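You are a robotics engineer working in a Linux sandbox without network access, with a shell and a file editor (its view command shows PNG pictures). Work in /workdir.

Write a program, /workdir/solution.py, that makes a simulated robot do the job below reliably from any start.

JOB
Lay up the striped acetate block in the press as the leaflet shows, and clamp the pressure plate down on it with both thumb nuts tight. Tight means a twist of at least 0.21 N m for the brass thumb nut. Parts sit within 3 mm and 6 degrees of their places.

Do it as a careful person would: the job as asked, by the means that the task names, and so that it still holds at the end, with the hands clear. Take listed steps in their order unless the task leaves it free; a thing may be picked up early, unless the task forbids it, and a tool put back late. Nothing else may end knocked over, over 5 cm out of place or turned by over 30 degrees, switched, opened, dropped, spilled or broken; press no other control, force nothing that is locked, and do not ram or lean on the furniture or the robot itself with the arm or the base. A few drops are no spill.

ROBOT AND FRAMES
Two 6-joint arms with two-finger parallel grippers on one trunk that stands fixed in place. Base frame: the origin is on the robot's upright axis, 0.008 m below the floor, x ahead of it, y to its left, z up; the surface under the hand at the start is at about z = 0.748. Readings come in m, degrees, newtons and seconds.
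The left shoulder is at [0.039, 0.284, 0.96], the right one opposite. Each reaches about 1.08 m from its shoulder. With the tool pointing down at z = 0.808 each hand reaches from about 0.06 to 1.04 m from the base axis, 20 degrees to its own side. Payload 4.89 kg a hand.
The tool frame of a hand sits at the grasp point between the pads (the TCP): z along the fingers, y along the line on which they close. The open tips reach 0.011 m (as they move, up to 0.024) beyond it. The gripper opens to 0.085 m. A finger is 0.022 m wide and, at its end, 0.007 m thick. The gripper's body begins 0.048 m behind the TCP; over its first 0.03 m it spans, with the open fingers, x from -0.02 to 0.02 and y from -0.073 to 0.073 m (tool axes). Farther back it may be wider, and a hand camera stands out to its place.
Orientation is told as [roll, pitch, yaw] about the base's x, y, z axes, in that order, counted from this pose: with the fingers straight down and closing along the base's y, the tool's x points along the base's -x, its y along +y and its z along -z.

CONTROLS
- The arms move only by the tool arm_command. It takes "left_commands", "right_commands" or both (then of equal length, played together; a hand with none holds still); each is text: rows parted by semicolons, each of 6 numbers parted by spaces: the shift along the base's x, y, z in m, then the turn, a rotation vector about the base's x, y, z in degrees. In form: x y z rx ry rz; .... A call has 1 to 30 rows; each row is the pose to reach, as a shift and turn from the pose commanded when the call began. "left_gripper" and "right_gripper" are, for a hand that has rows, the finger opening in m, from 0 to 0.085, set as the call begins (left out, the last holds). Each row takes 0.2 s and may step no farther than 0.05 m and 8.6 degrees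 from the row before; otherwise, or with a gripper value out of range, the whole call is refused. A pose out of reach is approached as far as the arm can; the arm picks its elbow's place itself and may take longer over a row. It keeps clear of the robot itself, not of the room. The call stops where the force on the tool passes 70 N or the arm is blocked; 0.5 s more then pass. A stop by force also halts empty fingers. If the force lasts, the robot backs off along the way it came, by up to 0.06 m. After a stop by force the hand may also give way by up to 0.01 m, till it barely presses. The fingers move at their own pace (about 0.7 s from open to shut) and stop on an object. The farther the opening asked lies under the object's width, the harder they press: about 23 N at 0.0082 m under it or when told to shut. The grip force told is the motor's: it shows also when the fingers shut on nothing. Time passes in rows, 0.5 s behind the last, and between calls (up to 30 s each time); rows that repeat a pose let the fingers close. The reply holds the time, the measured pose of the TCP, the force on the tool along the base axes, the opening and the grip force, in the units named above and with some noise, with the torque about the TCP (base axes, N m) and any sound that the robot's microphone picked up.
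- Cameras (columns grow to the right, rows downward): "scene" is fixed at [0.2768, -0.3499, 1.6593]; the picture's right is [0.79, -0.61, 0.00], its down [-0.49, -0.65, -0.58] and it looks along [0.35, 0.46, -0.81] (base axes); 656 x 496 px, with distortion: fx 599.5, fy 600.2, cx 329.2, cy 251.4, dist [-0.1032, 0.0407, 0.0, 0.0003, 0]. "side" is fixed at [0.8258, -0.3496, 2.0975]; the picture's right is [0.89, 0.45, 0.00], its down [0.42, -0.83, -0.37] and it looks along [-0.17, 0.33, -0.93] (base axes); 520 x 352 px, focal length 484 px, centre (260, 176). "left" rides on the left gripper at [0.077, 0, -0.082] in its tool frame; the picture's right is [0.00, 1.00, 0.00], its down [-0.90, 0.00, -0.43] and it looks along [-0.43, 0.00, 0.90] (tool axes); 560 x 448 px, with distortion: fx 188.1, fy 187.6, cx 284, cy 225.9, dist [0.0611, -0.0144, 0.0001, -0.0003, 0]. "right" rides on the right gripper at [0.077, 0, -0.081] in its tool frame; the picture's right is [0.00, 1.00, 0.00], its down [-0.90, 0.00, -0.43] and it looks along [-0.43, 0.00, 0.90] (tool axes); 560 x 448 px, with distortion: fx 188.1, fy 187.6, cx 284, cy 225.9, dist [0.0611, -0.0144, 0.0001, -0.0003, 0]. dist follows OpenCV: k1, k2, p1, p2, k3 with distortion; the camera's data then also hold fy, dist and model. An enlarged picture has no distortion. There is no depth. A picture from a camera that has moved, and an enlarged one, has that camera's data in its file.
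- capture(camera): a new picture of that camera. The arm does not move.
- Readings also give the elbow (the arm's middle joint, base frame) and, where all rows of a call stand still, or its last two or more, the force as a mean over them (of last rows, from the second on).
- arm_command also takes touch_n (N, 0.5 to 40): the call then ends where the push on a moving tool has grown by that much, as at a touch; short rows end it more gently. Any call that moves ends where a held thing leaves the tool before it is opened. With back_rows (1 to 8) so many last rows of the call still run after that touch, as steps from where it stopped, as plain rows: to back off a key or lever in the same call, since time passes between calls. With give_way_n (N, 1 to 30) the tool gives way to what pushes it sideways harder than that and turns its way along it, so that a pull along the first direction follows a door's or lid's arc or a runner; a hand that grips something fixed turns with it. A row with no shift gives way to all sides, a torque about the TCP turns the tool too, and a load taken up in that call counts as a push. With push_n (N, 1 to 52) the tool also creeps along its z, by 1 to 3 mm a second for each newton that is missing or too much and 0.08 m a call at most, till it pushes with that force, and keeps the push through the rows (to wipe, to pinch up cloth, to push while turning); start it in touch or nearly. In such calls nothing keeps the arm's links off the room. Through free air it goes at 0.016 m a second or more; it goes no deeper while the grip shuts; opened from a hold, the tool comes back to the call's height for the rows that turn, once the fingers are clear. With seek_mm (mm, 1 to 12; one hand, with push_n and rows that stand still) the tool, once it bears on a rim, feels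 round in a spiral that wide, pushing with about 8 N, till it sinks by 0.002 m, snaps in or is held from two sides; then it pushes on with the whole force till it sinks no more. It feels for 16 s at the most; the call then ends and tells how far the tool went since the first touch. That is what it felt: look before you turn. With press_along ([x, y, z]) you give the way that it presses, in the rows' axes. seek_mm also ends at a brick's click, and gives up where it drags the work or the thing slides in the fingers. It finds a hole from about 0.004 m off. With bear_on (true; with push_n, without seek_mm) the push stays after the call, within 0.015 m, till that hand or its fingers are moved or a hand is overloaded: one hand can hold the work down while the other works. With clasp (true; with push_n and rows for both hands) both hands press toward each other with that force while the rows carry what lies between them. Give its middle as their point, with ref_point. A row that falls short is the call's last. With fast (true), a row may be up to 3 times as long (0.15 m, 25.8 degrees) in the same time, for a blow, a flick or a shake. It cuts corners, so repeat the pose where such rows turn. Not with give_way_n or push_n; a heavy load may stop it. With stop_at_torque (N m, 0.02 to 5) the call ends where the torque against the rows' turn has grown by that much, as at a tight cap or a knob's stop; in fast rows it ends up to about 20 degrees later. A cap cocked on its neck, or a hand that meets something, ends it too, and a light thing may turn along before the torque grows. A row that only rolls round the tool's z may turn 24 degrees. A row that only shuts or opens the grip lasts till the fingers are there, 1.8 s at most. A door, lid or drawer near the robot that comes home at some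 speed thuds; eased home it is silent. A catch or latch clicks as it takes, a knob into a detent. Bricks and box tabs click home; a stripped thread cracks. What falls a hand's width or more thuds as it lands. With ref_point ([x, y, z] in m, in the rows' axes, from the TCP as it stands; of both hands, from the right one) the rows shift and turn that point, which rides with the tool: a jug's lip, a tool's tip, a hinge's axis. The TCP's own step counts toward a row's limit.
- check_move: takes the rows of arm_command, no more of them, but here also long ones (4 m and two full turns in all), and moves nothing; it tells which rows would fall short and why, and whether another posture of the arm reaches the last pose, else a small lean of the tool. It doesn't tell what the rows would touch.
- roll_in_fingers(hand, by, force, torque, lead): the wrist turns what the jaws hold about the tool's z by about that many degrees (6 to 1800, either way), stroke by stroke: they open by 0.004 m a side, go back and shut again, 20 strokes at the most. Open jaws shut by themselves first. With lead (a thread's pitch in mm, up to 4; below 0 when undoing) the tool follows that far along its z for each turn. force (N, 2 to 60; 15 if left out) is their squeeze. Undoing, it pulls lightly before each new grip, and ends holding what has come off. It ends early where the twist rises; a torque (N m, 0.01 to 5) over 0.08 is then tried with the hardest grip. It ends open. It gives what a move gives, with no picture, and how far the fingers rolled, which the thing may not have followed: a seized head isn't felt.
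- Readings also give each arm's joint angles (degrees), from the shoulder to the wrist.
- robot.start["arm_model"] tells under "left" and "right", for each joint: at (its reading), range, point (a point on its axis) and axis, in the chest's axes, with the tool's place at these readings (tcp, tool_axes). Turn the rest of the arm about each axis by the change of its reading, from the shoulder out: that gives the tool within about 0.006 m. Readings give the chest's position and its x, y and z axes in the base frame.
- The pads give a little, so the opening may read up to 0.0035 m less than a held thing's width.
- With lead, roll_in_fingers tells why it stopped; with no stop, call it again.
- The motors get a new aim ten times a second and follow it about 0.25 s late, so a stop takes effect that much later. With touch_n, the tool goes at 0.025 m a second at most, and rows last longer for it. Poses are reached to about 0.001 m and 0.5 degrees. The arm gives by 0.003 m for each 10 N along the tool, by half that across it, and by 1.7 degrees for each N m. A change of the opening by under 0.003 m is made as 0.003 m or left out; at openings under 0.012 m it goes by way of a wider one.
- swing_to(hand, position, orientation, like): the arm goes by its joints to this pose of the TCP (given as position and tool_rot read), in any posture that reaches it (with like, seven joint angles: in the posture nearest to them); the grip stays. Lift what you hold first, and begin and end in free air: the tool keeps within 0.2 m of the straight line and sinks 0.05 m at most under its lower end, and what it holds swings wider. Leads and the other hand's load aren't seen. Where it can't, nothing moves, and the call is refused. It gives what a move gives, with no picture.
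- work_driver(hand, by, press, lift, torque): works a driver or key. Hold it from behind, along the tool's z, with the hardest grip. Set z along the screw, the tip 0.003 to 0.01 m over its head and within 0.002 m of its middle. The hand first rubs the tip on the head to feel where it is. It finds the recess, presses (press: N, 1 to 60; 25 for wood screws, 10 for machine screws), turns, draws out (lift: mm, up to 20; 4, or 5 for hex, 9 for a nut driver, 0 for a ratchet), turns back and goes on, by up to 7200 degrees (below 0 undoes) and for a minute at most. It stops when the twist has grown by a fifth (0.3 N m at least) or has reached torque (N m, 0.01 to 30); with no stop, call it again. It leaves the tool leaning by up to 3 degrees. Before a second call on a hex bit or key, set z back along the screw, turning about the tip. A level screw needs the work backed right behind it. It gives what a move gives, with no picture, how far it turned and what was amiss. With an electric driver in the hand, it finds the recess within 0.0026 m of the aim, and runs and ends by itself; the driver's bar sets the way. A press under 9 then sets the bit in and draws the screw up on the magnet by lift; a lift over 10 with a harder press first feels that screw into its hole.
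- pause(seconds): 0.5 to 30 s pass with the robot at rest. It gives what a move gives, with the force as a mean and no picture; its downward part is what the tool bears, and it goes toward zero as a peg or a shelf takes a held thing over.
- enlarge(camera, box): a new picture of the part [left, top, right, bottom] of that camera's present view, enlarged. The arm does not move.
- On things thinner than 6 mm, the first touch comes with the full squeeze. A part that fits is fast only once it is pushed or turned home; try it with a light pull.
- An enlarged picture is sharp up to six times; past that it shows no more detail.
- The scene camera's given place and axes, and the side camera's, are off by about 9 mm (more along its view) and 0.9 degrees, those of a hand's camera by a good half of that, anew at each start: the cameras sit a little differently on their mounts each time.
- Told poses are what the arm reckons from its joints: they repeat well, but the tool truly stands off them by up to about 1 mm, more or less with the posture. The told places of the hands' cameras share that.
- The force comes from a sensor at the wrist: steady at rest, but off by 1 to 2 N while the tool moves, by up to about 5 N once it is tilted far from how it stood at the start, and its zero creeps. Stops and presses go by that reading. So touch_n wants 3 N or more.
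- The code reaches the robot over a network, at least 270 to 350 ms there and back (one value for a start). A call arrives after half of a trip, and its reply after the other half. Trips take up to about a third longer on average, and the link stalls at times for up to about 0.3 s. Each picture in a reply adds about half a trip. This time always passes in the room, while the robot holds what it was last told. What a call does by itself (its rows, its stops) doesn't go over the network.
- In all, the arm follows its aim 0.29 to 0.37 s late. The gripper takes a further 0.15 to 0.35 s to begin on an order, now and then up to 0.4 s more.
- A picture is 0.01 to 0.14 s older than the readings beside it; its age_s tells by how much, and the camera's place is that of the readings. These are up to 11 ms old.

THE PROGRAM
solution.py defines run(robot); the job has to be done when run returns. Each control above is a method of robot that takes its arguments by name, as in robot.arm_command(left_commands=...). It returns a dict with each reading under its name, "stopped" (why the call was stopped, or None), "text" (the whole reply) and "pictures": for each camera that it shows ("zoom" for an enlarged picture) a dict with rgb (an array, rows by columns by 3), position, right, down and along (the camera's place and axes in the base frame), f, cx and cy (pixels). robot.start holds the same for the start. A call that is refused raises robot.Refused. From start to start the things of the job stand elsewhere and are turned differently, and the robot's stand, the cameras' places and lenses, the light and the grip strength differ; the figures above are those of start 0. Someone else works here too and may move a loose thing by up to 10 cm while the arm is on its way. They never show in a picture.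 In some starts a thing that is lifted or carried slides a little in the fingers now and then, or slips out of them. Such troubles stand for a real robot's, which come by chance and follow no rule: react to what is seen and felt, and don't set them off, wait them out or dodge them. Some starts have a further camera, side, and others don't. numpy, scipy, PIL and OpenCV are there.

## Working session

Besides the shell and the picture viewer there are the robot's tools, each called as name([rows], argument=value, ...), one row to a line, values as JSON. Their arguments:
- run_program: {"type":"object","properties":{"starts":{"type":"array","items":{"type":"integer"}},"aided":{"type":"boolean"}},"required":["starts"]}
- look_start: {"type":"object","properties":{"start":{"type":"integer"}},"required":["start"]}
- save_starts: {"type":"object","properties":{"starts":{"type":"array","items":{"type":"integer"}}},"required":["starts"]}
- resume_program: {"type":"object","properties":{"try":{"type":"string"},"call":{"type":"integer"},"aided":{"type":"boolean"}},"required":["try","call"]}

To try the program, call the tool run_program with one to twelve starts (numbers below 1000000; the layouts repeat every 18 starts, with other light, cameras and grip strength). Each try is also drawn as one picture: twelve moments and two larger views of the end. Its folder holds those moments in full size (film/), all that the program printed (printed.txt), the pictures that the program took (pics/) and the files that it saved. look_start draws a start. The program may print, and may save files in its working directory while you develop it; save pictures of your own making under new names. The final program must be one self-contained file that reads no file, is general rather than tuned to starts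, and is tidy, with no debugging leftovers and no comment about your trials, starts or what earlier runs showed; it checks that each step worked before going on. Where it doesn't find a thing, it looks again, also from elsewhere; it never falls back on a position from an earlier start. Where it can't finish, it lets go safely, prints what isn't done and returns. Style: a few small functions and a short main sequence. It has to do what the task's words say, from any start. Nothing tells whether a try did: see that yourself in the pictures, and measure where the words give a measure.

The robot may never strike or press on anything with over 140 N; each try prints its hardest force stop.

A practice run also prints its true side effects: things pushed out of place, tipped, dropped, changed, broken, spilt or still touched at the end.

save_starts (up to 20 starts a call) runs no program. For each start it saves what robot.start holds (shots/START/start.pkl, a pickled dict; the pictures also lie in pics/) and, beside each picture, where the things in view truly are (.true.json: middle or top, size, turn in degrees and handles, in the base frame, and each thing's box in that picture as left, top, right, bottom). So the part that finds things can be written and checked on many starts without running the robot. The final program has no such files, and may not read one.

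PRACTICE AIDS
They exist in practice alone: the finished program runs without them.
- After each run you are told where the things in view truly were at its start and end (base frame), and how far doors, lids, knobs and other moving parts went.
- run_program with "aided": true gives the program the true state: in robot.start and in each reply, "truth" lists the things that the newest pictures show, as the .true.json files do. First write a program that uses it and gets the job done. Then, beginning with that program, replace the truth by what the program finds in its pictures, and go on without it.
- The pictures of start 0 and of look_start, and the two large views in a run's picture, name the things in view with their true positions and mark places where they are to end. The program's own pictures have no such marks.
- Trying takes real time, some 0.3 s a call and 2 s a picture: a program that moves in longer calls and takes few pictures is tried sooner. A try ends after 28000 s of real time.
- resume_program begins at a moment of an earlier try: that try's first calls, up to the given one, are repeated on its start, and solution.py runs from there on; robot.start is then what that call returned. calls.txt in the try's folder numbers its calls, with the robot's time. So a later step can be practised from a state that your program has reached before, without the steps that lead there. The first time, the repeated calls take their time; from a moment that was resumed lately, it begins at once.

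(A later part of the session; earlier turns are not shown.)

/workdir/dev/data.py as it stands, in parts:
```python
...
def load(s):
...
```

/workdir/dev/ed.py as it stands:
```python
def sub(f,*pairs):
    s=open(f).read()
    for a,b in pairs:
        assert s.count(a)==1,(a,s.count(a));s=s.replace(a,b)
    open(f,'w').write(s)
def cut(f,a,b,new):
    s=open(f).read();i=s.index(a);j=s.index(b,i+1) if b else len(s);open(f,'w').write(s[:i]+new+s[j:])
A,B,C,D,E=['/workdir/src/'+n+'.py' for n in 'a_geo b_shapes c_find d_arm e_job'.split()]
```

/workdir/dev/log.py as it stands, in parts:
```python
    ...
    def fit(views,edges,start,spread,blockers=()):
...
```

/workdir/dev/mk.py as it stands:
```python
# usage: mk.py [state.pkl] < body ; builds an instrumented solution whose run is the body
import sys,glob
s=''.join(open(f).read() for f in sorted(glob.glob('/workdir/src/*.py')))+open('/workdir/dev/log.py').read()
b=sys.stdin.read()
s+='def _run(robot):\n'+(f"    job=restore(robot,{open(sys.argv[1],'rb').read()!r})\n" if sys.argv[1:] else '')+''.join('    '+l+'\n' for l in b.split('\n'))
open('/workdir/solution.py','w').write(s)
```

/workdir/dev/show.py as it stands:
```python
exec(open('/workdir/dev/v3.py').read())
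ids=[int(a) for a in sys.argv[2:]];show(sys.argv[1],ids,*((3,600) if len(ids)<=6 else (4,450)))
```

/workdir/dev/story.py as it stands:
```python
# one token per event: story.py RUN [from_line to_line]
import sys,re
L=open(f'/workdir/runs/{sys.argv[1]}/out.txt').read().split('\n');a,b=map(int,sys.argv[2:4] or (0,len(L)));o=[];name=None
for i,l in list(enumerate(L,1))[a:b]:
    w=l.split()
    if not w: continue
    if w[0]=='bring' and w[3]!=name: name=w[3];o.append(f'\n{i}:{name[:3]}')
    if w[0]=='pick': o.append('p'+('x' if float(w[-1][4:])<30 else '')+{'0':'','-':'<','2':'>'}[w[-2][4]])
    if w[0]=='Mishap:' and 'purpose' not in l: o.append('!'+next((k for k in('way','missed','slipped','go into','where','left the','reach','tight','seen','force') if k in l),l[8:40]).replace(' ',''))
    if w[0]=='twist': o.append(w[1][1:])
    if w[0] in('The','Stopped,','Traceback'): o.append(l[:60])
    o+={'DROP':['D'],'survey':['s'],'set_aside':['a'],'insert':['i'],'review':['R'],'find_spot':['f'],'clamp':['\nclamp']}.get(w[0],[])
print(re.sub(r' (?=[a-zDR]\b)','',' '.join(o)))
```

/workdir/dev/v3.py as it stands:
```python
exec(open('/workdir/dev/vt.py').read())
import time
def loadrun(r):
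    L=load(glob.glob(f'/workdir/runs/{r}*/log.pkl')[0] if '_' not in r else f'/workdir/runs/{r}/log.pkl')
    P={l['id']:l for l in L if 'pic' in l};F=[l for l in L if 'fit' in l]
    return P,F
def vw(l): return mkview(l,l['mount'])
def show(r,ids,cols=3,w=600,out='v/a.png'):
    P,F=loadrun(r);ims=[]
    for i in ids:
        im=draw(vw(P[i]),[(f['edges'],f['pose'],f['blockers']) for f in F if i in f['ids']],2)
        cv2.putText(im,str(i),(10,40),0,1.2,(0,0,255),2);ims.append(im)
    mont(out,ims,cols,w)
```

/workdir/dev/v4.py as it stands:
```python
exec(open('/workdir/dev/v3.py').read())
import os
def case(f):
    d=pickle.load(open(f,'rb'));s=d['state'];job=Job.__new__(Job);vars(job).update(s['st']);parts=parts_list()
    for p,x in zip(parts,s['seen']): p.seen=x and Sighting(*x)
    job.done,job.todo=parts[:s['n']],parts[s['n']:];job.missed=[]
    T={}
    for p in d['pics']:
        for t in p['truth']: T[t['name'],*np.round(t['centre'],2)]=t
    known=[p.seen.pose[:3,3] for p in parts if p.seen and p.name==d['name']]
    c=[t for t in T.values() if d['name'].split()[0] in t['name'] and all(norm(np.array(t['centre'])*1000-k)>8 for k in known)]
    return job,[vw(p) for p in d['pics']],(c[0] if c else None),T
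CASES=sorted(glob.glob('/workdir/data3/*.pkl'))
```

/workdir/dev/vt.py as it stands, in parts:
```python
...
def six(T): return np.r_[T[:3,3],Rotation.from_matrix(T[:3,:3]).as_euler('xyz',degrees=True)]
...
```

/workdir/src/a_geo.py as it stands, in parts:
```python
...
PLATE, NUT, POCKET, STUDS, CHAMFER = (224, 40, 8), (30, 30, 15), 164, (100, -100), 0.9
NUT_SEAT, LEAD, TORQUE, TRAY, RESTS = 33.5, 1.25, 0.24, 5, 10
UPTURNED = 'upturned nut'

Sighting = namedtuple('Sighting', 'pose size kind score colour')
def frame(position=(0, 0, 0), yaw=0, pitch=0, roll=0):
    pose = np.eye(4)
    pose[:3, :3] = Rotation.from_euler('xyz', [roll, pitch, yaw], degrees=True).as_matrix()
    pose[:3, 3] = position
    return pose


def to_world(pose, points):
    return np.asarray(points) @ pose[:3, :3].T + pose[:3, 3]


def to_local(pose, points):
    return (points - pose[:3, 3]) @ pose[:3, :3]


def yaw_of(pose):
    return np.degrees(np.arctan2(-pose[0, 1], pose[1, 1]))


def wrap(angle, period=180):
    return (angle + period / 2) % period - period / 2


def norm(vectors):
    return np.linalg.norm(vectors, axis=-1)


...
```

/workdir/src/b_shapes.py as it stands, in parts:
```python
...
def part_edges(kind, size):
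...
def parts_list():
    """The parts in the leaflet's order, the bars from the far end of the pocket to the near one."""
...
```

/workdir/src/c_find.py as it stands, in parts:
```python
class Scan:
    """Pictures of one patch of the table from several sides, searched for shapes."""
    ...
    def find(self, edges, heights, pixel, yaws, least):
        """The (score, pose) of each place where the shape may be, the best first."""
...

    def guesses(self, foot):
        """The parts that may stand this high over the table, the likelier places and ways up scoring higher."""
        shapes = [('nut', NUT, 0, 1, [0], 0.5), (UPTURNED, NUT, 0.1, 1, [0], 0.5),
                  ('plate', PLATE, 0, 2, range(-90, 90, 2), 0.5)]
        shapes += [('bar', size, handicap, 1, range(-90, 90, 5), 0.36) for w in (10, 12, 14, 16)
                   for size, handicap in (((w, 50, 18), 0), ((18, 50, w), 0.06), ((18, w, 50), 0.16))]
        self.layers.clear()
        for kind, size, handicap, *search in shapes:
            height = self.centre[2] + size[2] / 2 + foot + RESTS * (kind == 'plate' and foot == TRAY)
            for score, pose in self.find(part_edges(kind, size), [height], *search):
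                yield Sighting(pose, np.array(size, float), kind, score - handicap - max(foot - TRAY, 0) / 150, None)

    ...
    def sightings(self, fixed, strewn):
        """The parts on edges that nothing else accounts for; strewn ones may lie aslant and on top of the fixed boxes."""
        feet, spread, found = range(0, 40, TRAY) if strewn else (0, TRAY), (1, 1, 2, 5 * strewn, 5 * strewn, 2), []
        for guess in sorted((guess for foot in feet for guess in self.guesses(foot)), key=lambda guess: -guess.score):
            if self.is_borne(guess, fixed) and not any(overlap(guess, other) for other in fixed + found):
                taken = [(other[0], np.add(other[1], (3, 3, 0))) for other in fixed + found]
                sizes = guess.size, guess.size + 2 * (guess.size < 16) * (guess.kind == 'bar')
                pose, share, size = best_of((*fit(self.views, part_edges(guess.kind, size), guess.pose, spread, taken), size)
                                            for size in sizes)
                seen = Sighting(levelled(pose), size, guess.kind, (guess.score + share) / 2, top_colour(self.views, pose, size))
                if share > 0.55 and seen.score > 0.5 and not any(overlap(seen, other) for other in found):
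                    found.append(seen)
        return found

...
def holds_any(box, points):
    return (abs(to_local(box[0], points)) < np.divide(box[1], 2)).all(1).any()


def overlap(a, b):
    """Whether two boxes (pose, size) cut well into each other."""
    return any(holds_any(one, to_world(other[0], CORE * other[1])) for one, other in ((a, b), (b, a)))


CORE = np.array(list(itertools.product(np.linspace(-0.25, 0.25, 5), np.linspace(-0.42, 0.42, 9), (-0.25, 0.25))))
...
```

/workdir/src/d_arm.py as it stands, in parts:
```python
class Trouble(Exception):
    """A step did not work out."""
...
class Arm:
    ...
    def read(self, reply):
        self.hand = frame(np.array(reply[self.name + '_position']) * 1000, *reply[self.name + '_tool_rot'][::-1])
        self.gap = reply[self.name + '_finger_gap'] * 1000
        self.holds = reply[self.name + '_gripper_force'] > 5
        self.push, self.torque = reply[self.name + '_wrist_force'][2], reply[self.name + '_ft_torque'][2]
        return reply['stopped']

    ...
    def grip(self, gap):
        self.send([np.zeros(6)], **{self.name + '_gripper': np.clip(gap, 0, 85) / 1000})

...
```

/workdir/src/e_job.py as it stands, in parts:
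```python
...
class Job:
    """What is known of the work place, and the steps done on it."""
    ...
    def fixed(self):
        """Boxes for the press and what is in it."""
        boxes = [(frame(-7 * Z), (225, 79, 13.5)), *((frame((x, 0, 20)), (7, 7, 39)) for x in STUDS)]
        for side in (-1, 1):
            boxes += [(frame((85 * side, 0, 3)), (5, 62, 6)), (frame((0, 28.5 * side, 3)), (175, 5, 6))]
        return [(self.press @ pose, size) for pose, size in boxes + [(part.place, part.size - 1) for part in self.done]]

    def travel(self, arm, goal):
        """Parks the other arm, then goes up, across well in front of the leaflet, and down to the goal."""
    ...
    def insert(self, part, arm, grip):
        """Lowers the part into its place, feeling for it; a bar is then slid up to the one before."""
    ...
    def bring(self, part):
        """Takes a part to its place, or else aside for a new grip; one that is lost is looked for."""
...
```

```bash
cd /workdir; for s in 109 112 119 122 124 125; do echo "== $s"; python dev/story.py 033_start$s | tr '\n' ' ' | cut -c1-700; echo; tail -1 runs/033_start$s/out.txt; done; sed -n '/bring.*pressure plate/,$p' runs/033_start122/out.txt | cut -c1-200
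```

```text
== 109
fs  6:blapapi  24:crepi  35:bropi  46:orapi  57:teapi  68:redpi  79:yelpi  89:redpi  99:teapi  109:orapi  119:bropi  129:crepi  139:blapi  148:prepi  159:thupapipi  clamp .29 .25 .23 .26 0.07 .34 .17 .27 .29 .28 .25 .29 The block is laid up and clamped. 

END real 2044
== 112
fs  6:blapi  17:crepi  28:bropi  38:orapi  49:teapi  60:redpi  70:yelpi  80:redpi  90:teapi  100:orapi  110:bropi  120:crepi  130:blapi  139:prep>api  155:thupipi  clamp .28 .2 .29 .3 The block is laid up and clamped. 

END real 1214
== 119
fs  6:blapi  18:crepi  29:bropi  39:orapi  50:teapi  61:redpi  74:yelpi  84:redpi  95:teap !missedss pxapi  121:orapi  134:bropi  144:crepi  154:blapi  163:prepi  172:thupipi  clamp .27 .27 .31 .27 The block is laid up and clamped. 

END real 1337
== 122
fs  6:blapi  17:crepi  27:bropi  38:orapi  49:teapi  59:redpi  70:yelpi  80:redpi  91:teapi  103:orapi  113:bropi  124:crepi  134:blapi  146:prepi !leftthesssssssss Stopped, as the pressure plate is not to be seen. Not done:  

END real 824
== 124
fs  6:blapi  17:crepi  28:bropi  38:orapi  49:teapi  60:redpi  70:yelpi  80:redpi  91:teapi  101:orapi  113:brosspi  129:crepi  139:blapi  148:prepi  159:thupipi  clamp .07 .27 .01 .26 .3 .24 .27 .29 The block is laid up and clamped. 

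END real 1634
== 125
fs  6:blapi  17:crepi  27:bropi  38:orapi  49:teapi  61:redpi  72:yelpi  82:redpi  92:teapi  102:orapi  112:bropi  123:crepi  133:blapi  142:prepi  153:thupapipi  clamp .3 .28 .3 .31 The block is laid up and clamped. 

END real 1299
bring #315 t=566 pressure plate
pick #315 t=566 pressure plate left turn0 lean0 open52.0
   fit inspect pic67 q=0.97 [-0.2 -0.4 -0.2 -0.  -0.   0.2] press [-0.5  0.  -0.8] 0
   #323 l {'gripper': 0.028} [793.4 322.2 773.    0.1   0.2  86.2] F [0.6, 0.4, 0.4] T -0.01 gap 40.0 28.6 
insert #323 t=584 pressure plate left turn0 lean0 open52.0
   #324 l {} [681.6  34.5 835.3  -0.2   0.4 -21.4] F [0.6, 0.2, 0.5] T -0.01 gap 27.9 0.1 stopped in row 21 (left hand): the held thing left the tool; the comma
Mishap: the left arm did not arrive (stopped in row 21 (left hand): the held thing left the tool; the commanded pose is now the measured one).
bring #326 t=592 pressure plate
search #326 t=592 pressure plate
survey #326 t=592 [array([681.6,  34.5, 835.3])]
   pre[619.  -4. 747.]p thu[ 761. -175.  747.]n thu[ 757. -255.  747.]n
survey #336 t=606 [array([619.1,  -3.9, 746.5])] 182
   pre- thu[ 761. -175.  747.]n thu[ 757. -255.  747.]n
survey #347 t=649 [array([682.6,  34.1, 749.4])]
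   pre[619.  -4. 746.]p thu[ 761. -175.  747.]n thu[ 757. -255.  747.]n
survey #357 t=689 [array([619.1,  -4.1, 746.4])] 182
   pre- thu[ 761. -175.  747.]n thu[ 757. -255.  747.]n
survey #367 t=737 [array([697.6, 294.1, 749.4])]
   pre- thu[ 761. -175.  747.]n thu[ 757. -255.  747.]n
survey #377 t=777 [array([ 697.6, -225.9,  749.4])]
   pre- thu[ 761. -175.  747.]n thu[ 757. -255.  747.]n
survey #387 t=819 [array([462.6,  34.1, 749.4])]
   pre- thu[ 761. -175.  747.]n thu[ 757. -255.  747.]n
survey #397 t=864 [array([477.6, 294.1, 749.4])]
   pre- thu[ 761. -175.  747.]n thu[ 757. -255.  747.]n
survey #406 t=906 [array([ 477.6, -225.9,  749.4])]
   pre- thu[ 761. -175.  747.]n thu[ 757. -255.  747.]n
Stopped, as the pressure plate is not to be seen. Not done: pressure plate, thumb nut, thumb nut, clamping.
END real 824
```

```bash
cd /workdir && python dev/show.py 033_start122 68 69 70 71 72 73
```

```text
(no output)
```

View /workdir/v/a.png

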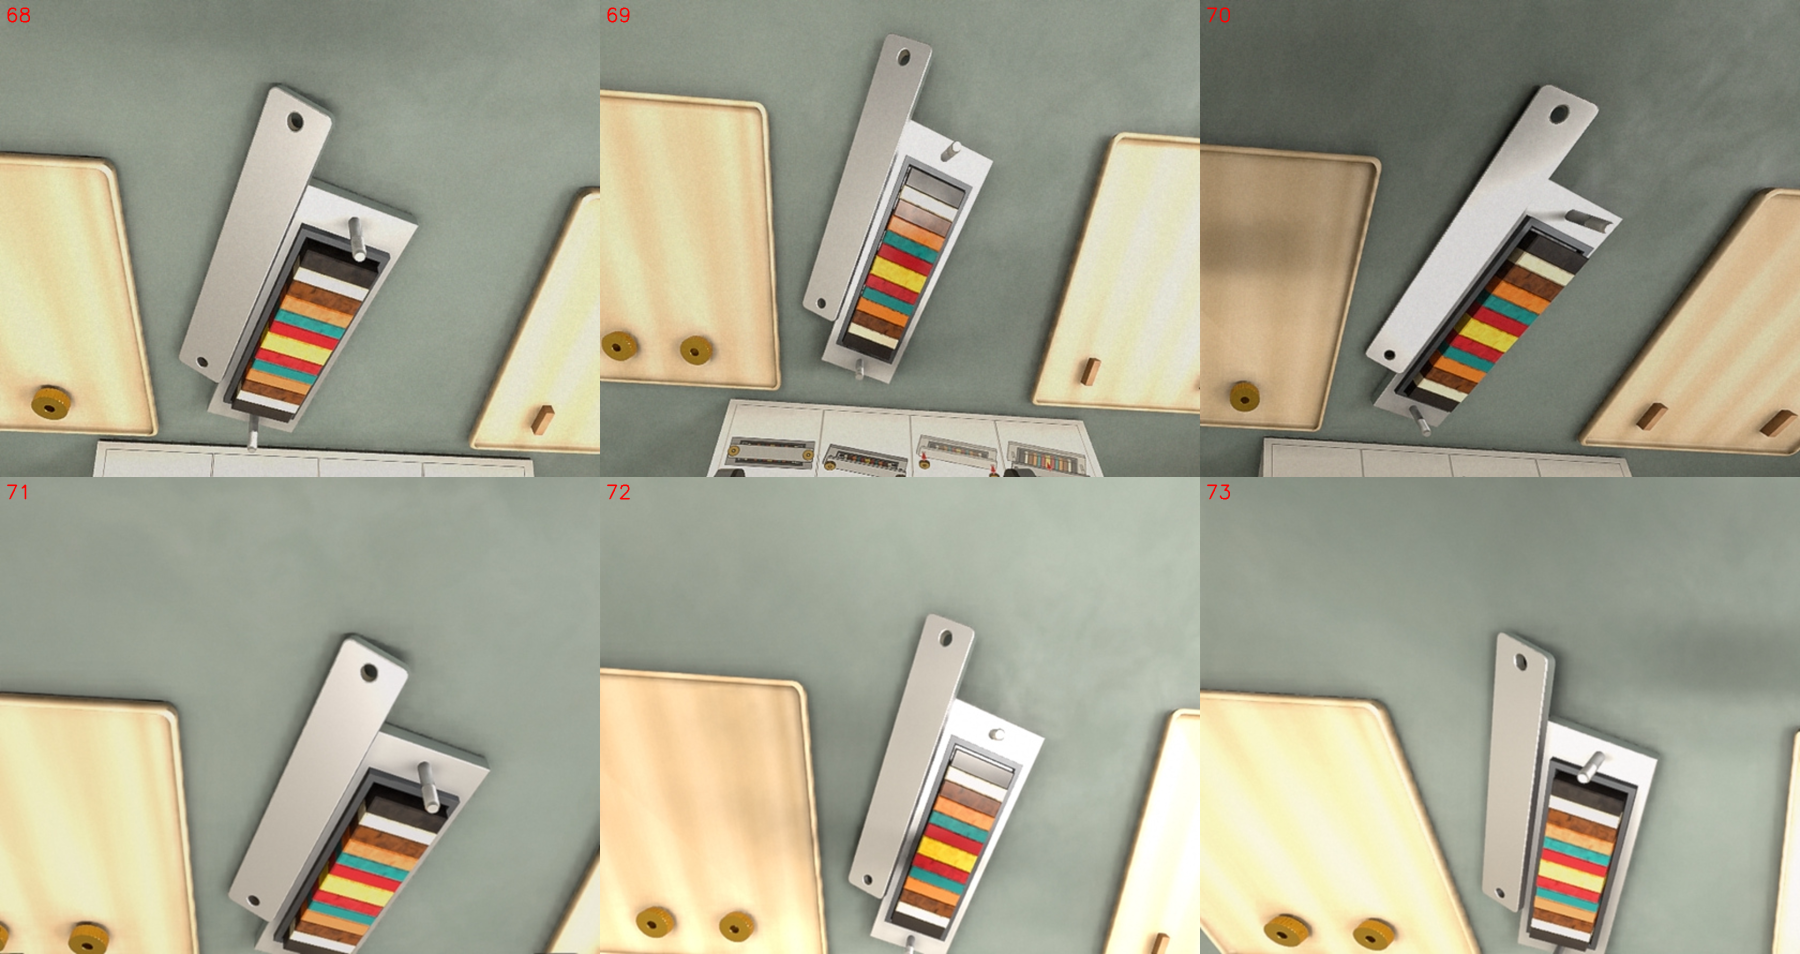

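```bash
cd /workdir && cat > dev/mk_plates.py <<'EOF'
# collects scans after plate drops -> data3/plates.dat
exec(open('/workdir/dev/v3.py').read())
import re
out=[]
for r in sys.argv[1:]:
    P,F=loadrun(r);L=open(f'runs/{r}/out.txt').read().split('\n');st=None;seen={}
    for l in L:
        m=re.match(r'bring #(\d+) t=\d+ (.*)',l)
        if m: st=pickle.load(open(f'runs/{r}/state{m[1]}.pkl','rb')) if 'plate' in m[2] else None
        m=re.match(r'survey #(\d+) t=\d+ \[array\(\[([^\]]*)\]\)\] ?(\d*)$',l)
        if m and st:
            n=int(m[1]);c=np.array(eval(m[2]));rad=int(m[3] or 210);pics=[p for p in P.values() if p['n']>n][:3]
            t=[t for p in pics for t in p['truth'] or [] if 'plate' in t['name']]
            if not t or norm(np.array(t[0]['centre'][:2])*1000-c[:2])>110: continue
            key=(tuple(np.round(np.array(t[0]['centre'])*100)),rad)
            if key in seen: continue
            seen[key]=1;out.append(dict(r=r,c=c,rad=rad,pics=pics,st=st,t=t[0]))
            print(len(out)-1,r,pics[0]['id'],rad,to_local(st['st']['press'],np.array(t[0]['centre'])*1000).round(),t[0]['tilt'])
pickle.dump(out,open('data3/plates.dat','wb'))
EOF
python dev/mk_plates.py 033_start122 032_start1 032_start11 029_start6 029_start7 029_start15 031_start1 031_start11 030_start1 030_start4 030_start11 024_start10 024_start15 024_start3 024_start6 024_start7 024_start8
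```

```text
0 033_start122 68 210 [-46. -58.  -3.] 22
1 033_start122 71 182 [-46. -58.  -3.] 22
2 032_start1 35 210 [-3. 64. -9.] 0
3 032_start1 38 182 [-3. 64. -9.] 0
4 032_start1 49 210 [-2. 75. -9.] 0
5 032_start1 52 182 [-2. 75. -9.] 0
6 032_start1 56 210 [-1. 86. -9.] 0
7 032_start1 59 182 [-1. 86. -9.] 0
8 032_start1 64 210 [-21.  87.  -9.] 0
9 032_start1 67 182 [-21.  87.  -9.] 0
10 032_start1 72 210 [-16.  48.   1.] 34
11 029_start6 175 210 [-40. -69. -11.] 0
12 029_start6 178 182 [-40. -69. -11.] 0
13 029_start7 144 210 [-252.  120.    5.] 0
14 029_start7 147 182 [-252.  120.    5.] 0
15 029_start7 151 210 [  1. -51.   0.] 32
16 029_start7 154 182 [  1. -51.   0.] 32
17 029_start15 276 210 [ 34. 119.   6.] 3
18 029_start15 279 182 [ 34. 119.   6.] 3
```

```bash
cd /workdir && cat > dev/t_plate.py <<'EOF'
exec(open('/workdir/dev/v3.py').read())
from multiprocessing import Pool
D=pickle.load(open('data3/plates.dat','rb'))
def one(i):
    d=D[i];job=Job.__new__(Job);vars(job).update(d['st']['st']);L=parts_list();n=13*(d['r'][:3]!='032')
    job.done,job.todo,job.missed=L[:n],L[n:],[]
    S=Scan([vw(p) for p in d['pics']],np.r_[d['c'][:2],job.table],min(8*(d['rad']//8+4),240));c=np.array(d['t']['centre'])*1000
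    t=time.time();R=S.sightings(job.fixed(),True);t=time.time()-t
    o=f"{i} tilt{d['t']['tilt']} {t:.0f}s "+str([(s.kind,(s.pose[:3,3]-c).round().tolist(),round(float(s.score),2)) for s in R if s.kind=='plate' or norm(s.pose[:3,3]-c)<60])
    if '-v' in sys.argv:
      for roll in (0,-28,28):
        e=part_edges('plate',PLATE);e[:,0]=to_world(frame(roll=roll),e[:,0])
        g=S.find(e,job.table+np.arange(4,30,5),2,range(-90,90,2),0.3)
        if g:
            sc,p=g[0];f,q=fit(S.views,part_edges('plate',PLATE),p@frame(roll=roll),(1,1,2,5,5,2),[(b[0],np.add(b[1],(3,3,0))) for b in job.fixed()])
            o+=f'\n    {roll} {sc:.2f} {(p[:3,3]-c).round()} q={q:.2f} {(six(f)-np.r_[c,0,0,0]).round()}'
    return o
ids=[int(a) for a in sys.argv[1:] if a!='-v'] or range(len(D))
with Pool(2) as P: print('\n'.join(P.map(one,ids)))
EOF
python dev/t_plate.py -v 0 1 2 3 10 11 15 16 17
```

```text
0 tilt22 34s [('plate', [0.0, -1.0, 1.0], 0.66)]
    0 0.58 [ 1. -0.  2.] q=0.78 [  0.  -1.   1.  17.   0. -22.]
    -28 0.46 [-1. -0.  2.] q=0.60 [ -0.  -1.  -2.  -4.   0. -21.]
    28 0.61 [ 1. -0. -3.] q=0.80 [  0.  -1.   0.  22.   0. -22.]
1 tilt22 26s []
    0 0.45 [0. 1. 2.] q=0.77 [  0.   1.   0.  20.  -0. -22.]
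    -28 0.38 [ 2. -3.  2.] q=0.35 [  1.  -2.  -0. -23.  -1. -22.]
    28 0.54 [0. 1. 2.] q=0.64 [  1.  -0.   2.  24.   1. -21.]
2 tilt0 31s [('plate', [-0.0, -0.0, 1.0], 0.7)]
    0 0.66 [ 0. -1. -1.] q=0.75 [-0. -0.  1. -0.  1. 28.]
    -28 0.51 [ 0. -1. -1.] q=0.72 [-0.  0.  1. -5.  1. 28.]
    28 0.48 [-2. -1.  4.] q=0.71 [-0. -0.  1.  7.  1. 28.]
3 tilt0 21s [('plate', [-1.0, -0.0, 1.0], 0.7)]
    0 0.66 [-0. -0. -1.] q=0.73 [-1. -0.  1.  1.  1. 28.]
    -28 0.50 [-0. -0. -1.] q=0.73 [-1. -0.  1. -3.  1. 28.]
    28 0.48 [-0.  2. -1.] q=0.71 [-0. -0.  1.  6.  1. 28.]
10 tilt34 31s []
    0 0.47 [ 41. 152. -11.] q=0.35 [ 42. 148.  -8.  -1.  -3.  -3.]
    -28 0.44 [ 37. 150.  -6.] q=0.38 [ 41. 146.  -5.  -9.  -3.  -4.]
    28 0.43 [ 27. 136.  14.] q=0.34 [ 27. 138.  12.  25.  -1.  -1.]
11 tilt0 73s [('plate', [-1.0, -1.0, 1.0], 0.71)]
    0 0.72 [ 1.  0. -0.] q=0.70 [ -1.  -1.   1.  -2.   1. -55.]
    -28 0.49 [-1. -2.  5.] q=0.71 [ -1.  -1.   3.  -8.   0. -55.]
    28 0.58 [-3. -2. -0.] q=0.65 [ -1.  -1.  -2.  17.   0. -55.]
15 tilt32 47s [('plate', [-2.0, 1.0, 2.0], 0.62), ('bar', [47.0, 25.0, 27.0], 0.53), ('bar', [48.0, -0.0, 27.0], 0.51), ('bar', [47.0, -14.0, 27.0], 0.56)]
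    0 0.63 [-2.  2.  4.] q=0.62 [ -2.   1.   2.  18.  -0. -91.]
    -28 0.57 [-0.  2. -1.] q=0.72 [ -1.   1.   1. -31.   0.  89.]
    28 0.63 [-0.  2. -1.] q=0.71 [ -1.   1.   1.  31.  -0. -91.]
16 tilt32 68s [('plate', [-2.0, 1.0, 2.0], 0.62), ('bar', [48.0, 33.0, 14.0], 0.51)]
    0 0.63 [-2.  1.  4.] q=0.62 [ -2.   1.   2.  20.  -0. -91.]
    -28 0.60 [-0.  1. -1.] q=0.78 [ -1.   1.   0. -34.   0.  89.]
    28 0.68 [-0.  1. -1.] q=0.77 [ -1.   1.   0.  34.  -0. -91.]
17 tilt3 31s [('plate', [-0.0, -1.0, 0.0], 0.67)]
    0 0.71 [ 1. -1.  3.] q=0.73 [ -0.  -1.   0.   1.  -3. -12.]
    -28 0.51 [ 1. -1.  8.] q=0.69 [ -0.  -1.   2.  -8.  -2. -12.]
    28 0.51 [ 1. -1.  3.] q=0.74 [ -0.  -1.  -1.  13.  -3. -12.]
```

```bash
cd /workdir && python dev/show.py 032_start1 72 73 74; grep -A3 "^draw_out #351" runs/032_start1/out.txt | cut -c1-200; sed -n '/^draw_out #351/,+8p' runs/032_start1/out.txt | cut -c1-250 | tail -5
```

```text
draw_out #351 t=839 pressure plate
   #354 l {'touch_n': 5} [739.1 154.2 766.5  -0.1   0.   26.6] F [-0.3, -0.7, 1.2] T 0.04 gap 14.9 0.5 stopped in row 23 (left hand): the force on the tool changed by as muc
   short 4.5
   push 19.4 15.100000000000001
bring #359 t=859 pressure plate
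search #359 t=859 pressure plate
survey #359 t=859 [array([768.1, 104.5, 843.8])]
   pre- thu[537.  70. 756.]nL thu[ 903. -195.  754.]n bla[ 739. -221.  755.]b cre[ 737. -161.  755.]b bro[714. 325. 756.]b ora[795. 289. 755.]b tea[716. 463. 756.]b red[715. 417. 756.]b yel[713. 279. 756.]b red[725. -62. 755.]b tea[807. -56. 756.]b o
survey #369 t=873 [array([796.9,  85.7, 755.2])]
```

View /workdir/v/a.png

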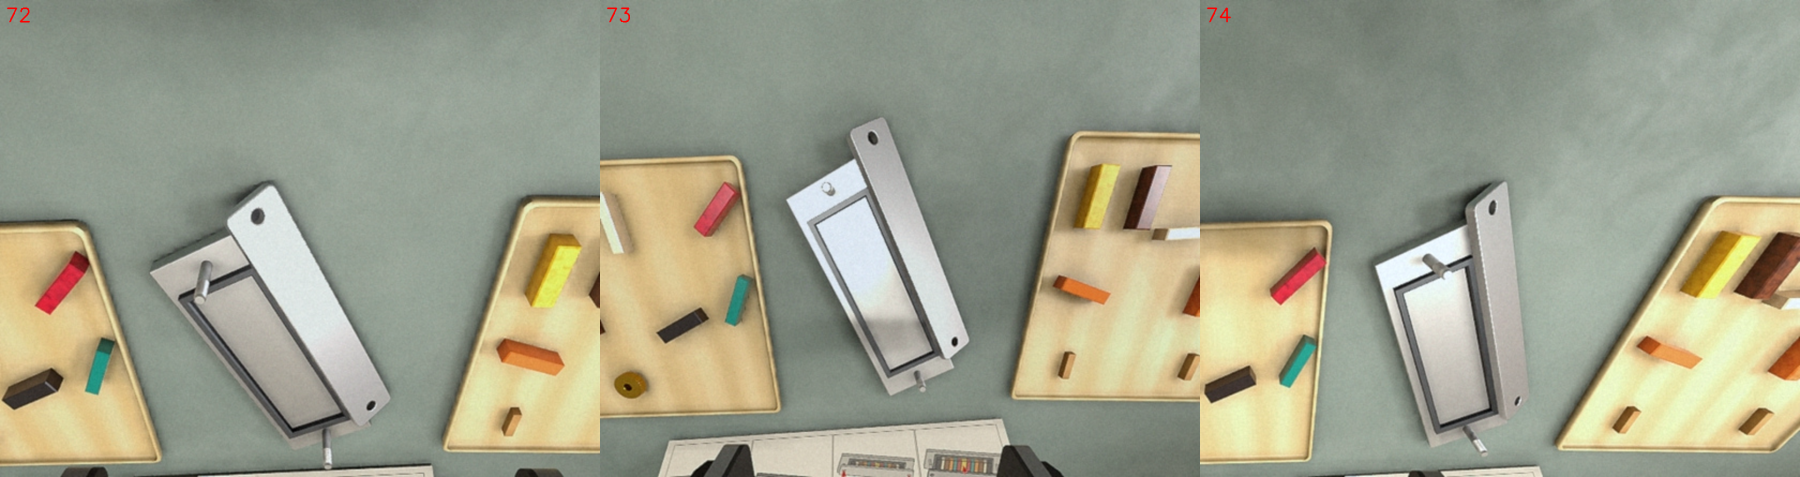

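```bash
cd /workdir && cat > /tmp/t.py <<'EOF'
exec(open('/workdir/dev/v3.py').read())
from multiprocessing import Pool
D=pickle.load(open('data3/plates.dat','rb'))
def one(i):
    d=D[i];job=Job.__new__(Job);vars(job).update(d['st']['st']);L=parts_list();n=13*(d['r'][:3]!='032')
    job.done,job.todo,job.missed=L[:n],L[n:],[]
    S=Scan([vw(p) for p in d['pics']],np.r_[d['c'][:2],job.table],min(8*(d['rad']//8+4),240));c=np.array(d['t']['centre'])*1000;o=f"{i} tilt {d['t']['tilt']}"
    for roll in (0,-28,28):
        e=part_edges('plate',PLATE);e[:,0]=to_world(frame(roll=roll),e[:,0])
        g=S.find(e,job.table+np.arange(4,30,5),2,range(-90,90,2),0.3)
        near=[k for k,(sc,p) in enumerate(g) if norm(p[:3,3]-c)<30][:1];Q=[]
        for k,(sc,p) in enumerate(g):
            if k in near or sc>.36 and k<60:
                f,q=fit(S.views,part_edges('plate',PLATE),p@frame(roll=roll),(1,1,2,5,5,2),[(b[0],np.add(b[1],(3,3,0))) for b in job.fixed()])
                if k in near: o+=f'\n    {roll} rank {k}/{sum(x[0]>.36 for x in g)} {sc:.2f} {(p[:3,3]-c).round()} q={q:.2f} {(six(f)-np.r_[c,0,0,0]).round()}'
                elif norm(p[:3,3]-c)>30: Q.append((round(q,2),round(float(sc),2)))
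        o+=f' worst false {np.array(max(Q,default=0))}'
    return o
with Pool(2) as P: print('\n'.join(P.map(one,(10,1,16,0))))
EOF
python /tmp/t.py
```

```text
10 tilt 34
    0 rank 21/31 0.37 [ 3. -0. -6.] q=0.47 [  3.  -0.  -7. -11.   0.  27.] worst false [0.41 0.43]
    -28 rank 9/25 0.40 [-1. -0. -1.] q=0.76 [ -1.  -0.  -1. -32.   0.  27.] worst false [0.43 0.41]
    28 rank 25/21 0.35 [ 1. -6. -1.] q=0.35 [ 1. -8.  0. 27.  1. 20.] worst false [0.45 0.42]
1 tilt 22
    0 rank 0/8 0.45 [0. 1. 2.] q=0.77 [  0.   1.   0.  20.  -0. -22.] worst false [0.25 0.38]
    -28 rank 0/2 0.38 [ 2. -3.  2.] q=0.35 [  1.  -2.  -0. -23.  -1. -22.] worst false 0
    28 rank 0/8 0.54 [0. 1. 2.] q=0.64 [  1.  -0.   2.  24.   1. -21.] worst false [0.21 0.37]
16 tilt 32
    0 rank 0/12 0.63 [-2.  1.  4.] q=0.62 [ -2.   1.   2.  20.  -0. -91.] worst false [0.41 0.37]
    -28 rank 0/8 0.60 [-0.  1. -1.] q=0.78 [ -1.   1.   0. -34.   0.  89.] worst false [0.42 0.36]
    28 rank 0/9 0.68 [-0.  1. -1.] q=0.77 [ -1.   1.   0.  34.  -0. -91.] worst false [0.24 0.39]
0 tilt 22
    0 rank 0/17 0.58 [ 1. -0.  2.] q=0.78 [  0.  -1.   1.  17.   0. -22.] worst false [0.35 0.5 ]
    -28 rank 0/12 0.46 [-1. -0.  2.] q=0.60 [ -0.  -1.  -2.  -4.   0. -21.] worst false [0.26 0.43]
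    28 rank 0/11 0.61 [ 1. -0. -3.] q=0.80 [  0.  -1.   0.  22.   0. -22.] worst false [0.37 0.39]
```

```bash
cd /workdir && cat > /tmp/e.py <<'EOF'
import sys; sys.path.insert(0,'/workdir/dev')
from ed import *
cut(C,"    def guesses(","                taken = [",'''    def guesses(self, foot, plate_foot):
        """The parts that may stand this high over the table, the likelier places and ways up scoring higher."""
        shapes = [('nut', NUT, 0, 0, 1, [0], 0.5), (UPTURNED, NUT, 0, 0.1, 1, [0], 0.5)]
        shapes += [('plate', PLATE, lean, 0, 2, range(-90, 90, 2), 0.36) for lean in (0, -28, 28)
                   if not lean or 0 < plate_foot < RESTS]
        shapes += [('bar', size, 0, handicap, 1, range(-90, 90, 5), 0.36) for w in (10, 12, 14, 16)
                   for size, handicap in (((w, 50, 18), 0), ((18, 50, w), 0.06), ((18, w, 50), 0.16))]
        self.layers.clear()
        for kind, size, lean, handicap, *search in shapes:
            edges, slant = part_edges(kind, size), frame(roll=lean)
            edges[:, 0] = to_world(slant, edges[:, 0])
            height = self.centre[2] + size[2] / 2 + (plate_foot if kind == 'plate' else foot)
            handicap += max(foot - TRAY, 0) / 150 * (kind != 'plate')
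            for score, pose in self.find(edges, [height], *search):
                yield Sighting(pose @ slant, np.array(size, float), kind, score - handicap, None)

    def is_borne(self, guess, fixed):
        """Whether it is low enough to lie on a tray, has one of the fixed boxes right under it, or can bridge a gap."""
        sole = to_world(guess.pose, (CORE * (2, 1, 0) - Z / 2) * guess.size - 5 * Z)
        return sole[0, 2] <= self.centre[2] + TRAY + 1 or guess.kind == 'plate' or any(holds_any(box, sole) for box in fixed)

    def sightings(self, fixed, strewn):
        """The parts on edges that nothing else accounts for; strewn ones may lie aslant and on top of the fixed boxes."""
        feet = zip(range(0, 40, 5), range(0, 60, 8)) if strewn else ((0, 0), (TRAY, TRAY + RESTS))
        spread, found = (1, 1, 2, 5 * strewn, 5 * strewn, 2), []
        for guess in sorted((guess for foot in feet for guess in self.guesses(*foot)), key=lambda guess: -guess.score):
            if self.is_borne(guess, fixed) and not any(overlap(guess, other) for other in fixed + found):
''')
EOF
python /tmp/e.py; python dev/t_plate.py 0 1 2 3 10 11 13 14 15 16 17 18
```

```text
0 tilt22 40s [('plate', [0.0, -1.0, 1.0], 0.73)]
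1 tilt22 26s [('plate', [1.0, 1.0, 0.0], 0.65)]
2 tilt0 38s [('plate', [-0.0, -0.0, 1.0], 0.7)]
3 tilt0 26s [('plate', [-1.0, -0.0, 1.0], 0.7)]
10 tilt34 35s []
11 tilt0 71s [('plate', [-1.0, -1.0, 1.0], 0.71)]
13 tilt0 43s [('plate', [-2.0, 1.0, 0.0], 0.7), ('plate', [2.0, 2.0, -8.0], 0.75)]
14 tilt0 21s [('plate', [-1.0, 1.0, -2.0], 0.74), ('plate', [4.0, 8.0, -16.0], 0.53)]
15 tilt32 74s [('plate', [-2.0, 1.0, 2.0], 0.62), ('bar', [47.0, 25.0, 27.0], 0.53), ('bar', [48.0, -0.0, 27.0], 0.51), ('bar', [47.0, -14.0, 27.0], 0.56)]
16 tilt32 58s [('plate', [-2.0, 1.0, 2.0], 0.63), ('bar', [48.0, 33.0, 14.0], 0.51)]
17 tilt3 46s [('plate', [-0.0, -1.0, -0.0], 0.67), ('plate', [5.0, 1.0, -8.0], 0.71), ('plate', [9.0, 1.0, -16.0], 0.66)]
18 tilt3 40s [('plate', [-1.0, -1.0, 0.0], 0.67), ('plate', [8.0, 1.0, -10.0], 0.51)]
```

```bash
cd /workdir && cat > /tmp/t.py <<'EOF'
exec(open('/workdir/dev/v3.py').read())
D=pickle.load(open('data3/plates.dat','rb'))
d=D[10];job=Job.__new__(Job);vars(job).update(d['st']['st']);L=parts_list();n=0
job.done,job.todo,job.missed=L[:n],L[n:],[]
S=Scan([vw(p) for p in d['pics']],np.r_[d['c'][:2],job.table],min(8*(d['rad']//8+4),240));c=np.array(d['t']['centre'])*1000
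print(c,job.table)
for g in S.guesses(5,8):
    if norm(g.pose[:3,3]-c)<30:
        f,q=fit(S.views,part_edges(g.kind,g.size),g.pose,(1,1,2,5,5,2),[(b[0],np.add(b[1],(3,3,0))) for b in job.fixed()])
        print(g.kind,six(g.pose),g.score,any(overlap(g,o) for o in job.fixed()),six(f),q)
EOF
python /tmp/t.py
```

```text
[761. 121. 756.] 741.1744647015678
plate [762.1  114.5  753.17   0.     0.    22.  ] 0.36895832 True [761.11 117.46 752.12  -2.33   1.05  24.57] 0.3879697728962275
plate [760.1  122.5  753.17 -28.    -0.    26.  ] 0.38614583 True [759.82 120.91 754.78 -32.12   0.21  26.67] 0.7527803604269855
```

```bash
cd /workdir && cat > /tmp/e.py <<'EOF'
import sys; sys.path.insert(0,'/workdir/dev')
from ed import *
sub(C,("""        shapes += [('plate', PLATE, lean, 0, 2, range(-90, 90, 2), 0.36) for lean in (0, -28, 28)
                   if not lean or 0 < plate_foot < RESTS]
""","""        shapes += [('plate', PLATE, lean, 0, 2, range(-90, 90, 2), 0.36) for lean in (0, -30, 30) if not lean or foot == 10]
"""),
("""        feet = zip(range(0, 40, 5), range(0, 60, 8)) if strewn else ((0, 0), (TRAY, TRAY + RESTS))
        spread, found = (1, 1, 2, 5 * strewn, 5 * strewn, 2), []
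""","""        feet, spread, found = FEET if strewn else FEET[:2], (1, 1, 2, 5 * strewn, 5 * strewn, 2), []
"""),
("""            if self.is_borne(guess, fixed) and not any(overlap(guess, other) for other in fixed + found):
""","""            columns = [(other.pose, other.size + 60 * Z) for other in found]
            if self.is_borne(guess, fixed) and not any(overlap(guess, other) for other in fixed + columns):
"""),
("not any(overlap(seen, other) for other in found):","not any(overlap(seen, other) for other in columns):"))
sub(A,("NUT_SEAT, LEAD, TORQUE, TRAY, RESTS = 33.5, 1.25, 0.24, 5, 10\n","""NUT_SEAT, LEAD, TORQUE, TRAY = 33.5, 1.25, 0.24, 5
# Heights over the table at which a small part and the plate may lie: as laid out, then after a fall.
FEET = ((0, 0), (5, 15), (10, 10), (15, 5), (20, 24), (25, 32), (30, 40), (35, 48), (40, 54))
"""))
EOF
python /tmp/e.py; grep -n RESTS src/*.py; python dev/t_plate.py 0 1 10 13 14 16 17 18; cat dev/t_search.py
```

```text
0 tilt22 46s [('plate', [0.0, -1.0, 1.0], 0.68)]
1 tilt22 29s [('plate', [0.0, 1.0, 0.0], 0.65)]
10 tilt34 39s [('plate', [-1.0, -0.0, -1.0], 0.59)]
13 tilt0 51s [('plate', [-1.0, 1.0, -0.0], 0.7)]
14 tilt0 25s [('plate', [-1.0, 1.0, -2.0], 0.77)]
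16 tilt32 42s [('plate', [-1.0, 1.0, 0.0], 0.72), ('bar', [48.0, 33.0, 14.0], 0.51)]
17 tilt3 51s [('plate', [-0.0, -1.0, 2.0], 0.63)]
18 tilt3 33s [('plate', [-1.0, -1.0, 0.0], 0.67)]
exec(open('/workdir/dev/v4.py').read())
from multiprocessing import Pool
def one(k):
    job,V,t,T=case(CASES[k])
    if not t: return ''
    c=np.array(t['centre'])*1000;t0=time.time()
    S=Scan(V,np.r_[c[:2].round(-1),job.table],120).sightings(job.fixed()+job.loose(),True)
    p=job.todo[0];identify([q for q in job.todo if not q.seen],S)
    o=f"{k} {p.name[:3]} t{t['tilt']} "+('OK ' if p.seen and norm(p.seen.pose[:3,3]-c)<15 else 'MISS ')
    for s in S:
        d=s.pose[:3,3]-c
        if norm(d)<25: o+=f"*{d.round().astype(int)}{s.size.astype(int)} {s.score:.2f} m{p.mismatch(s):.0f} "
        elif min(norm(np.array(x['centre'])*1000-s.pose[:3,3]) for x in T.values())>12: o+=f"F{s.size.astype(int)}z{s.pose[2,3]-job.table:.0f} {s.score:.2f} m{p.mismatch(s):.0f} "
    return ' '.join(o.split())
with Pool(2) as P: print('\n'.join(filter(None,P.map(one,[int(a) for a in sys.argv[1:]] or range(len(CASES))))))
```

```bash
cd /workdir && python dev/mk.py runs/033_start122/state326.pkl <<'EOF'
rng=np.random.default_rng();real=Job.insert
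offs=[(0,0,0),(3,1,0),(2,5,2.8),(-8,12,3),(5,-25,-10),(10,35,20),(-5,-7,0),(0,18,-2)]
def insert(part,arm,grip):
    if not offs: return real(job,part,arm,grip)
    x,y,yaw=offs.pop(0)
    job.travel(arm,job.press@frame((x,y,57+abs(y)/2),yaw)@grip.hold);arm.grip(55);arm.grip(30)
    r=robot.capture(camera=arm.name);print('DROP',x,y,yaw,[(to_local(job.press,np.array(t['centre'])*1000).round().tolist(),t['tilt'],round(wrap(t['yaw']-yaw_of(job.press)))) for t in r['truth'] if 'plate' in t['name']])
    raise Trouble('dropped on purpose')
Job.insert=staticmethod(insert)
job.todo[0].sure=False
for k in range(40):
    job.bring(job.todo[0])
    if len(job.todo)==2: break
EOF
```

```text
(no output)
```

resume_program(try="033_start122", call=326, aided=true)

```text
start 122: the program ran to its end; ended at 1208 s after 166 calls; force stops 0; side effects: none; picture: runs/034_start122/film.png
truly, at the start (base frame, m): acetate press middle [0.682, 0.034, 0.762], turned 158.0 degrees; black acetate bar middle [0.59, -0.265, 0.749], turned -96.0 degrees; cream acetate bar middle [0.707, 0.245, 0.749], turned -42.0 degrees; brown acetate bar middle [0.67, -0.27, 0.749], turned -92.0 degrees; orange acetate bar middle [0.712, 0.374, 0.749], turned -96.0 degrees; teal acetate bar middle [0.635, 0.426, 0.749], turned -94.0 degrees; red acetate bar middle [0.727, -0.139, 0.749], turned -1.0 degrees; yellow acetate bar middle [0.745, 0.164, 0.744], turned 151.0 degrees; red acetate bar middle [0.632, 0.38, 0.749], turned -94.0 degrees; teal acetate bar middle [0.652, -0.191, 0.749], turned -82.0 degrees; orange acetate bar middle [0.716, 0.328, 0.749], turned 85.0 degrees; brown acetate bar middle [0.655, 0.246, 0.749], turned -2.0 degrees; cream acetate bar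 middle [0.605, -0.072, 0.744], turned 81.0 degrees; black acetate bar middle [0.601, -0.171, 0.749], turned 172.0 degrees; pressure plate middle [0.794, 0.323, 0.754], turned -94.0 degrees; brass thumb nut middle [0.761, -0.176, 0.748], turned -94.0 degrees
truly, at the end (base frame, m): acetate press middle [0.682, 0.034, 0.762], turned 158.0 degrees; black acetate bar middle [0.614, 0.06, 0.758], turned 158.0 degrees; cream acetate bar middle [0.625, 0.056, 0.758], turned -22.0 degrees; brown acetate bar middle [0.729, 0.015, 0.758], turned 158.0 degrees; orange acetate bar middle [0.648, 0.047, 0.758], turned 158.0 degrees; teal acetate bar middle [0.659, 0.043, 0.758], turned 158.0 degrees; red acetate bar middle [0.696, 0.028, 0.758], turned -22.0 degrees; yellow acetate bar middle [0.683, 0.034, 0.758], turned 158.0 degrees; red acetate bar middle [0.67, 0.039, 0.758], turned 158.0 degrees; teal acetate bar middle [0.707, 0.024, 0.758], turned -22.0 degrees; orange acetate bar middle [0.717, 0.02, 0.758], turned -22.0 degrees; brown acetate bar middle [0.636, 0.052, 0.758], turned -22.0 degrees; cream acetate bar middle [0.741, 0.011, 0.758], turned -22.0 degrees; black acetate bar middle [0.752, 0.006, 0.758], turned 158.0 degrees; pressure plate middle [0.701, 0.081, 0.749], turned 158.0 degrees; brass thumb nut middle [0.761, -0.176, 0.748], turned -94.0 degrees
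```

```bash
cd /workdir && grep -v "^search\|^survey\|^bring" runs/034_start122/out.txt | cut -c1-170 | sed 's/ thu[-[].*//'
```

```text
   pre[619.  -4. 746.]p
   pre[619.  -2. 747.]p
draw_out #23 t=657 pressure plate
   #26 r {'touch_n': 5} [619.7  -2.  780.5   0.   -0.2 -21.6] F [-0.2, -0.4, -0.1] T -0.04 gap 14.8 0.1 stopped in row 16 (right hand): the force on the tool changed by a
   short 19.0
   push 18.9 15.2
   #33 r {} [606.9 -34.9 778.2  -0.1   0.  -21.5] F [0.0, 0.0, -0.6] T -0.05 gap 14.8 0.0 stopped in row 3 (right hand): the held thing left the tool; the comma
   pre[611. -28. 740.]p
   pre[611. -28. 741.]p
pick #53 t=768 pressure plate right turn0 lean0 open52.0
   fit inspect pic12 q=0.89 [ 0.  -0.3 -1.  -0.   0.   0. ] press [0.9 0.2 0.6] 0
   #60 r {'gripper': 0.028} [611.2 -28.5 759.    0.3   0.3 -22.5] F [-0.2, -0.2, 0.4] T -0.01 gap 40.0 29.4 
DROP 0 0 0 [([-0.0, -0.0, 22.0], 0, 0)]
Mishap: dropped on purpose.
   pre[682.  34. 771.]p
   pre[682.  34. 771.]p
pick #85 t=876 pressure plate left turn0 lean0 open52.0
   fit inspect pic19 q=0.82 [ 0.5 -0.2  0.3  0.   0.   0.1] press [ 0.1 -0.6 -0.2] 0
   #92 l {'gripper': 0.028} [682.   32.9 790.8  -0.3   0.  -21.7] F [0.5, -0.7, 1.5] T -0.02 gap 40.0 28.9 
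DROP 3 1 0 [([-0.0, 50.0, -0.0], 148, -1)]
Mishap: dropped on purpose.
   pre-
   pre-
   pre-
   pre-
   pre-
   pre-
   pre-
Traceback (most recent call last):
  File "solution.py", line 951, in run
    try: _run(instrument(robot))
         ~~~~^^^^^^^^^^^^^^^^^^^
  File "solution.py", line 967, in _run
    job.bring(job.todo[0])
    ~~~~~~~~~^^^^^^^^^^^^^
  File "solution.py", line 914, in f
    r=g(self,*a,**k)
  File "solution.py", line 783, in bring
    self.search(part)
    ~~~~~~~~~~~^^^^^^
  File "solution.py", line 914, in f
    r=g(self,*a,**k)
  File "solution.py", line 618, in search
    raise Trouble(f'the {part.name} is not to be seen')
<run_path>.Trouble: the pressure plate is not to be seen
END real 743
```

```bash
cd /workdir && python dev/show.py 034_start122 20 21 22 23 24 25; python dev/mk_plates.py 033_start122 032_start1 029_start6 029_start7 029_start15 034_start122 | tail -8; python dev/t_plate.py -v 25
```

```text
18 029_start15 279 182 [ 34. 119.   6.] 3
19 034_start122 0 210 [-46. -58.  -3.] 22
20 034_start122 3 182 [-46. -58.  -3.] 22
21 034_start122 6 210 [-45. -84. -10.] 0
22 034_start122 9 182 [-45. -84. -10.] 0
23 034_start122 13 210 [-0. -0. 22.] 0
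24 034_start122 16 182 [-0. -0. 22.] 0
25 034_start122 20 210 [-0. 50. -0.] 148
25 tilt148 36s [('bar', [-19.0, -48.0, 26.0], 0.55), ('bar', [-8.0, -52.0, 24.0], 0.55), ('bar', [-30.0, -43.0, 25.0], 0.53)]
    0 0.45 [-11. 131.  14.] q=0.39 [-11. 131.  19.  -1.  -3.  -6.]
    -28 0.44 [-35. -85.   4.] q=0.16 [-36. -85.   2. -27.  -2. -20.]
    28 0.42 [ -5. 131.  14.] q=0.32 [ -6. 134.  14.  30.  -2.  -5.]
```

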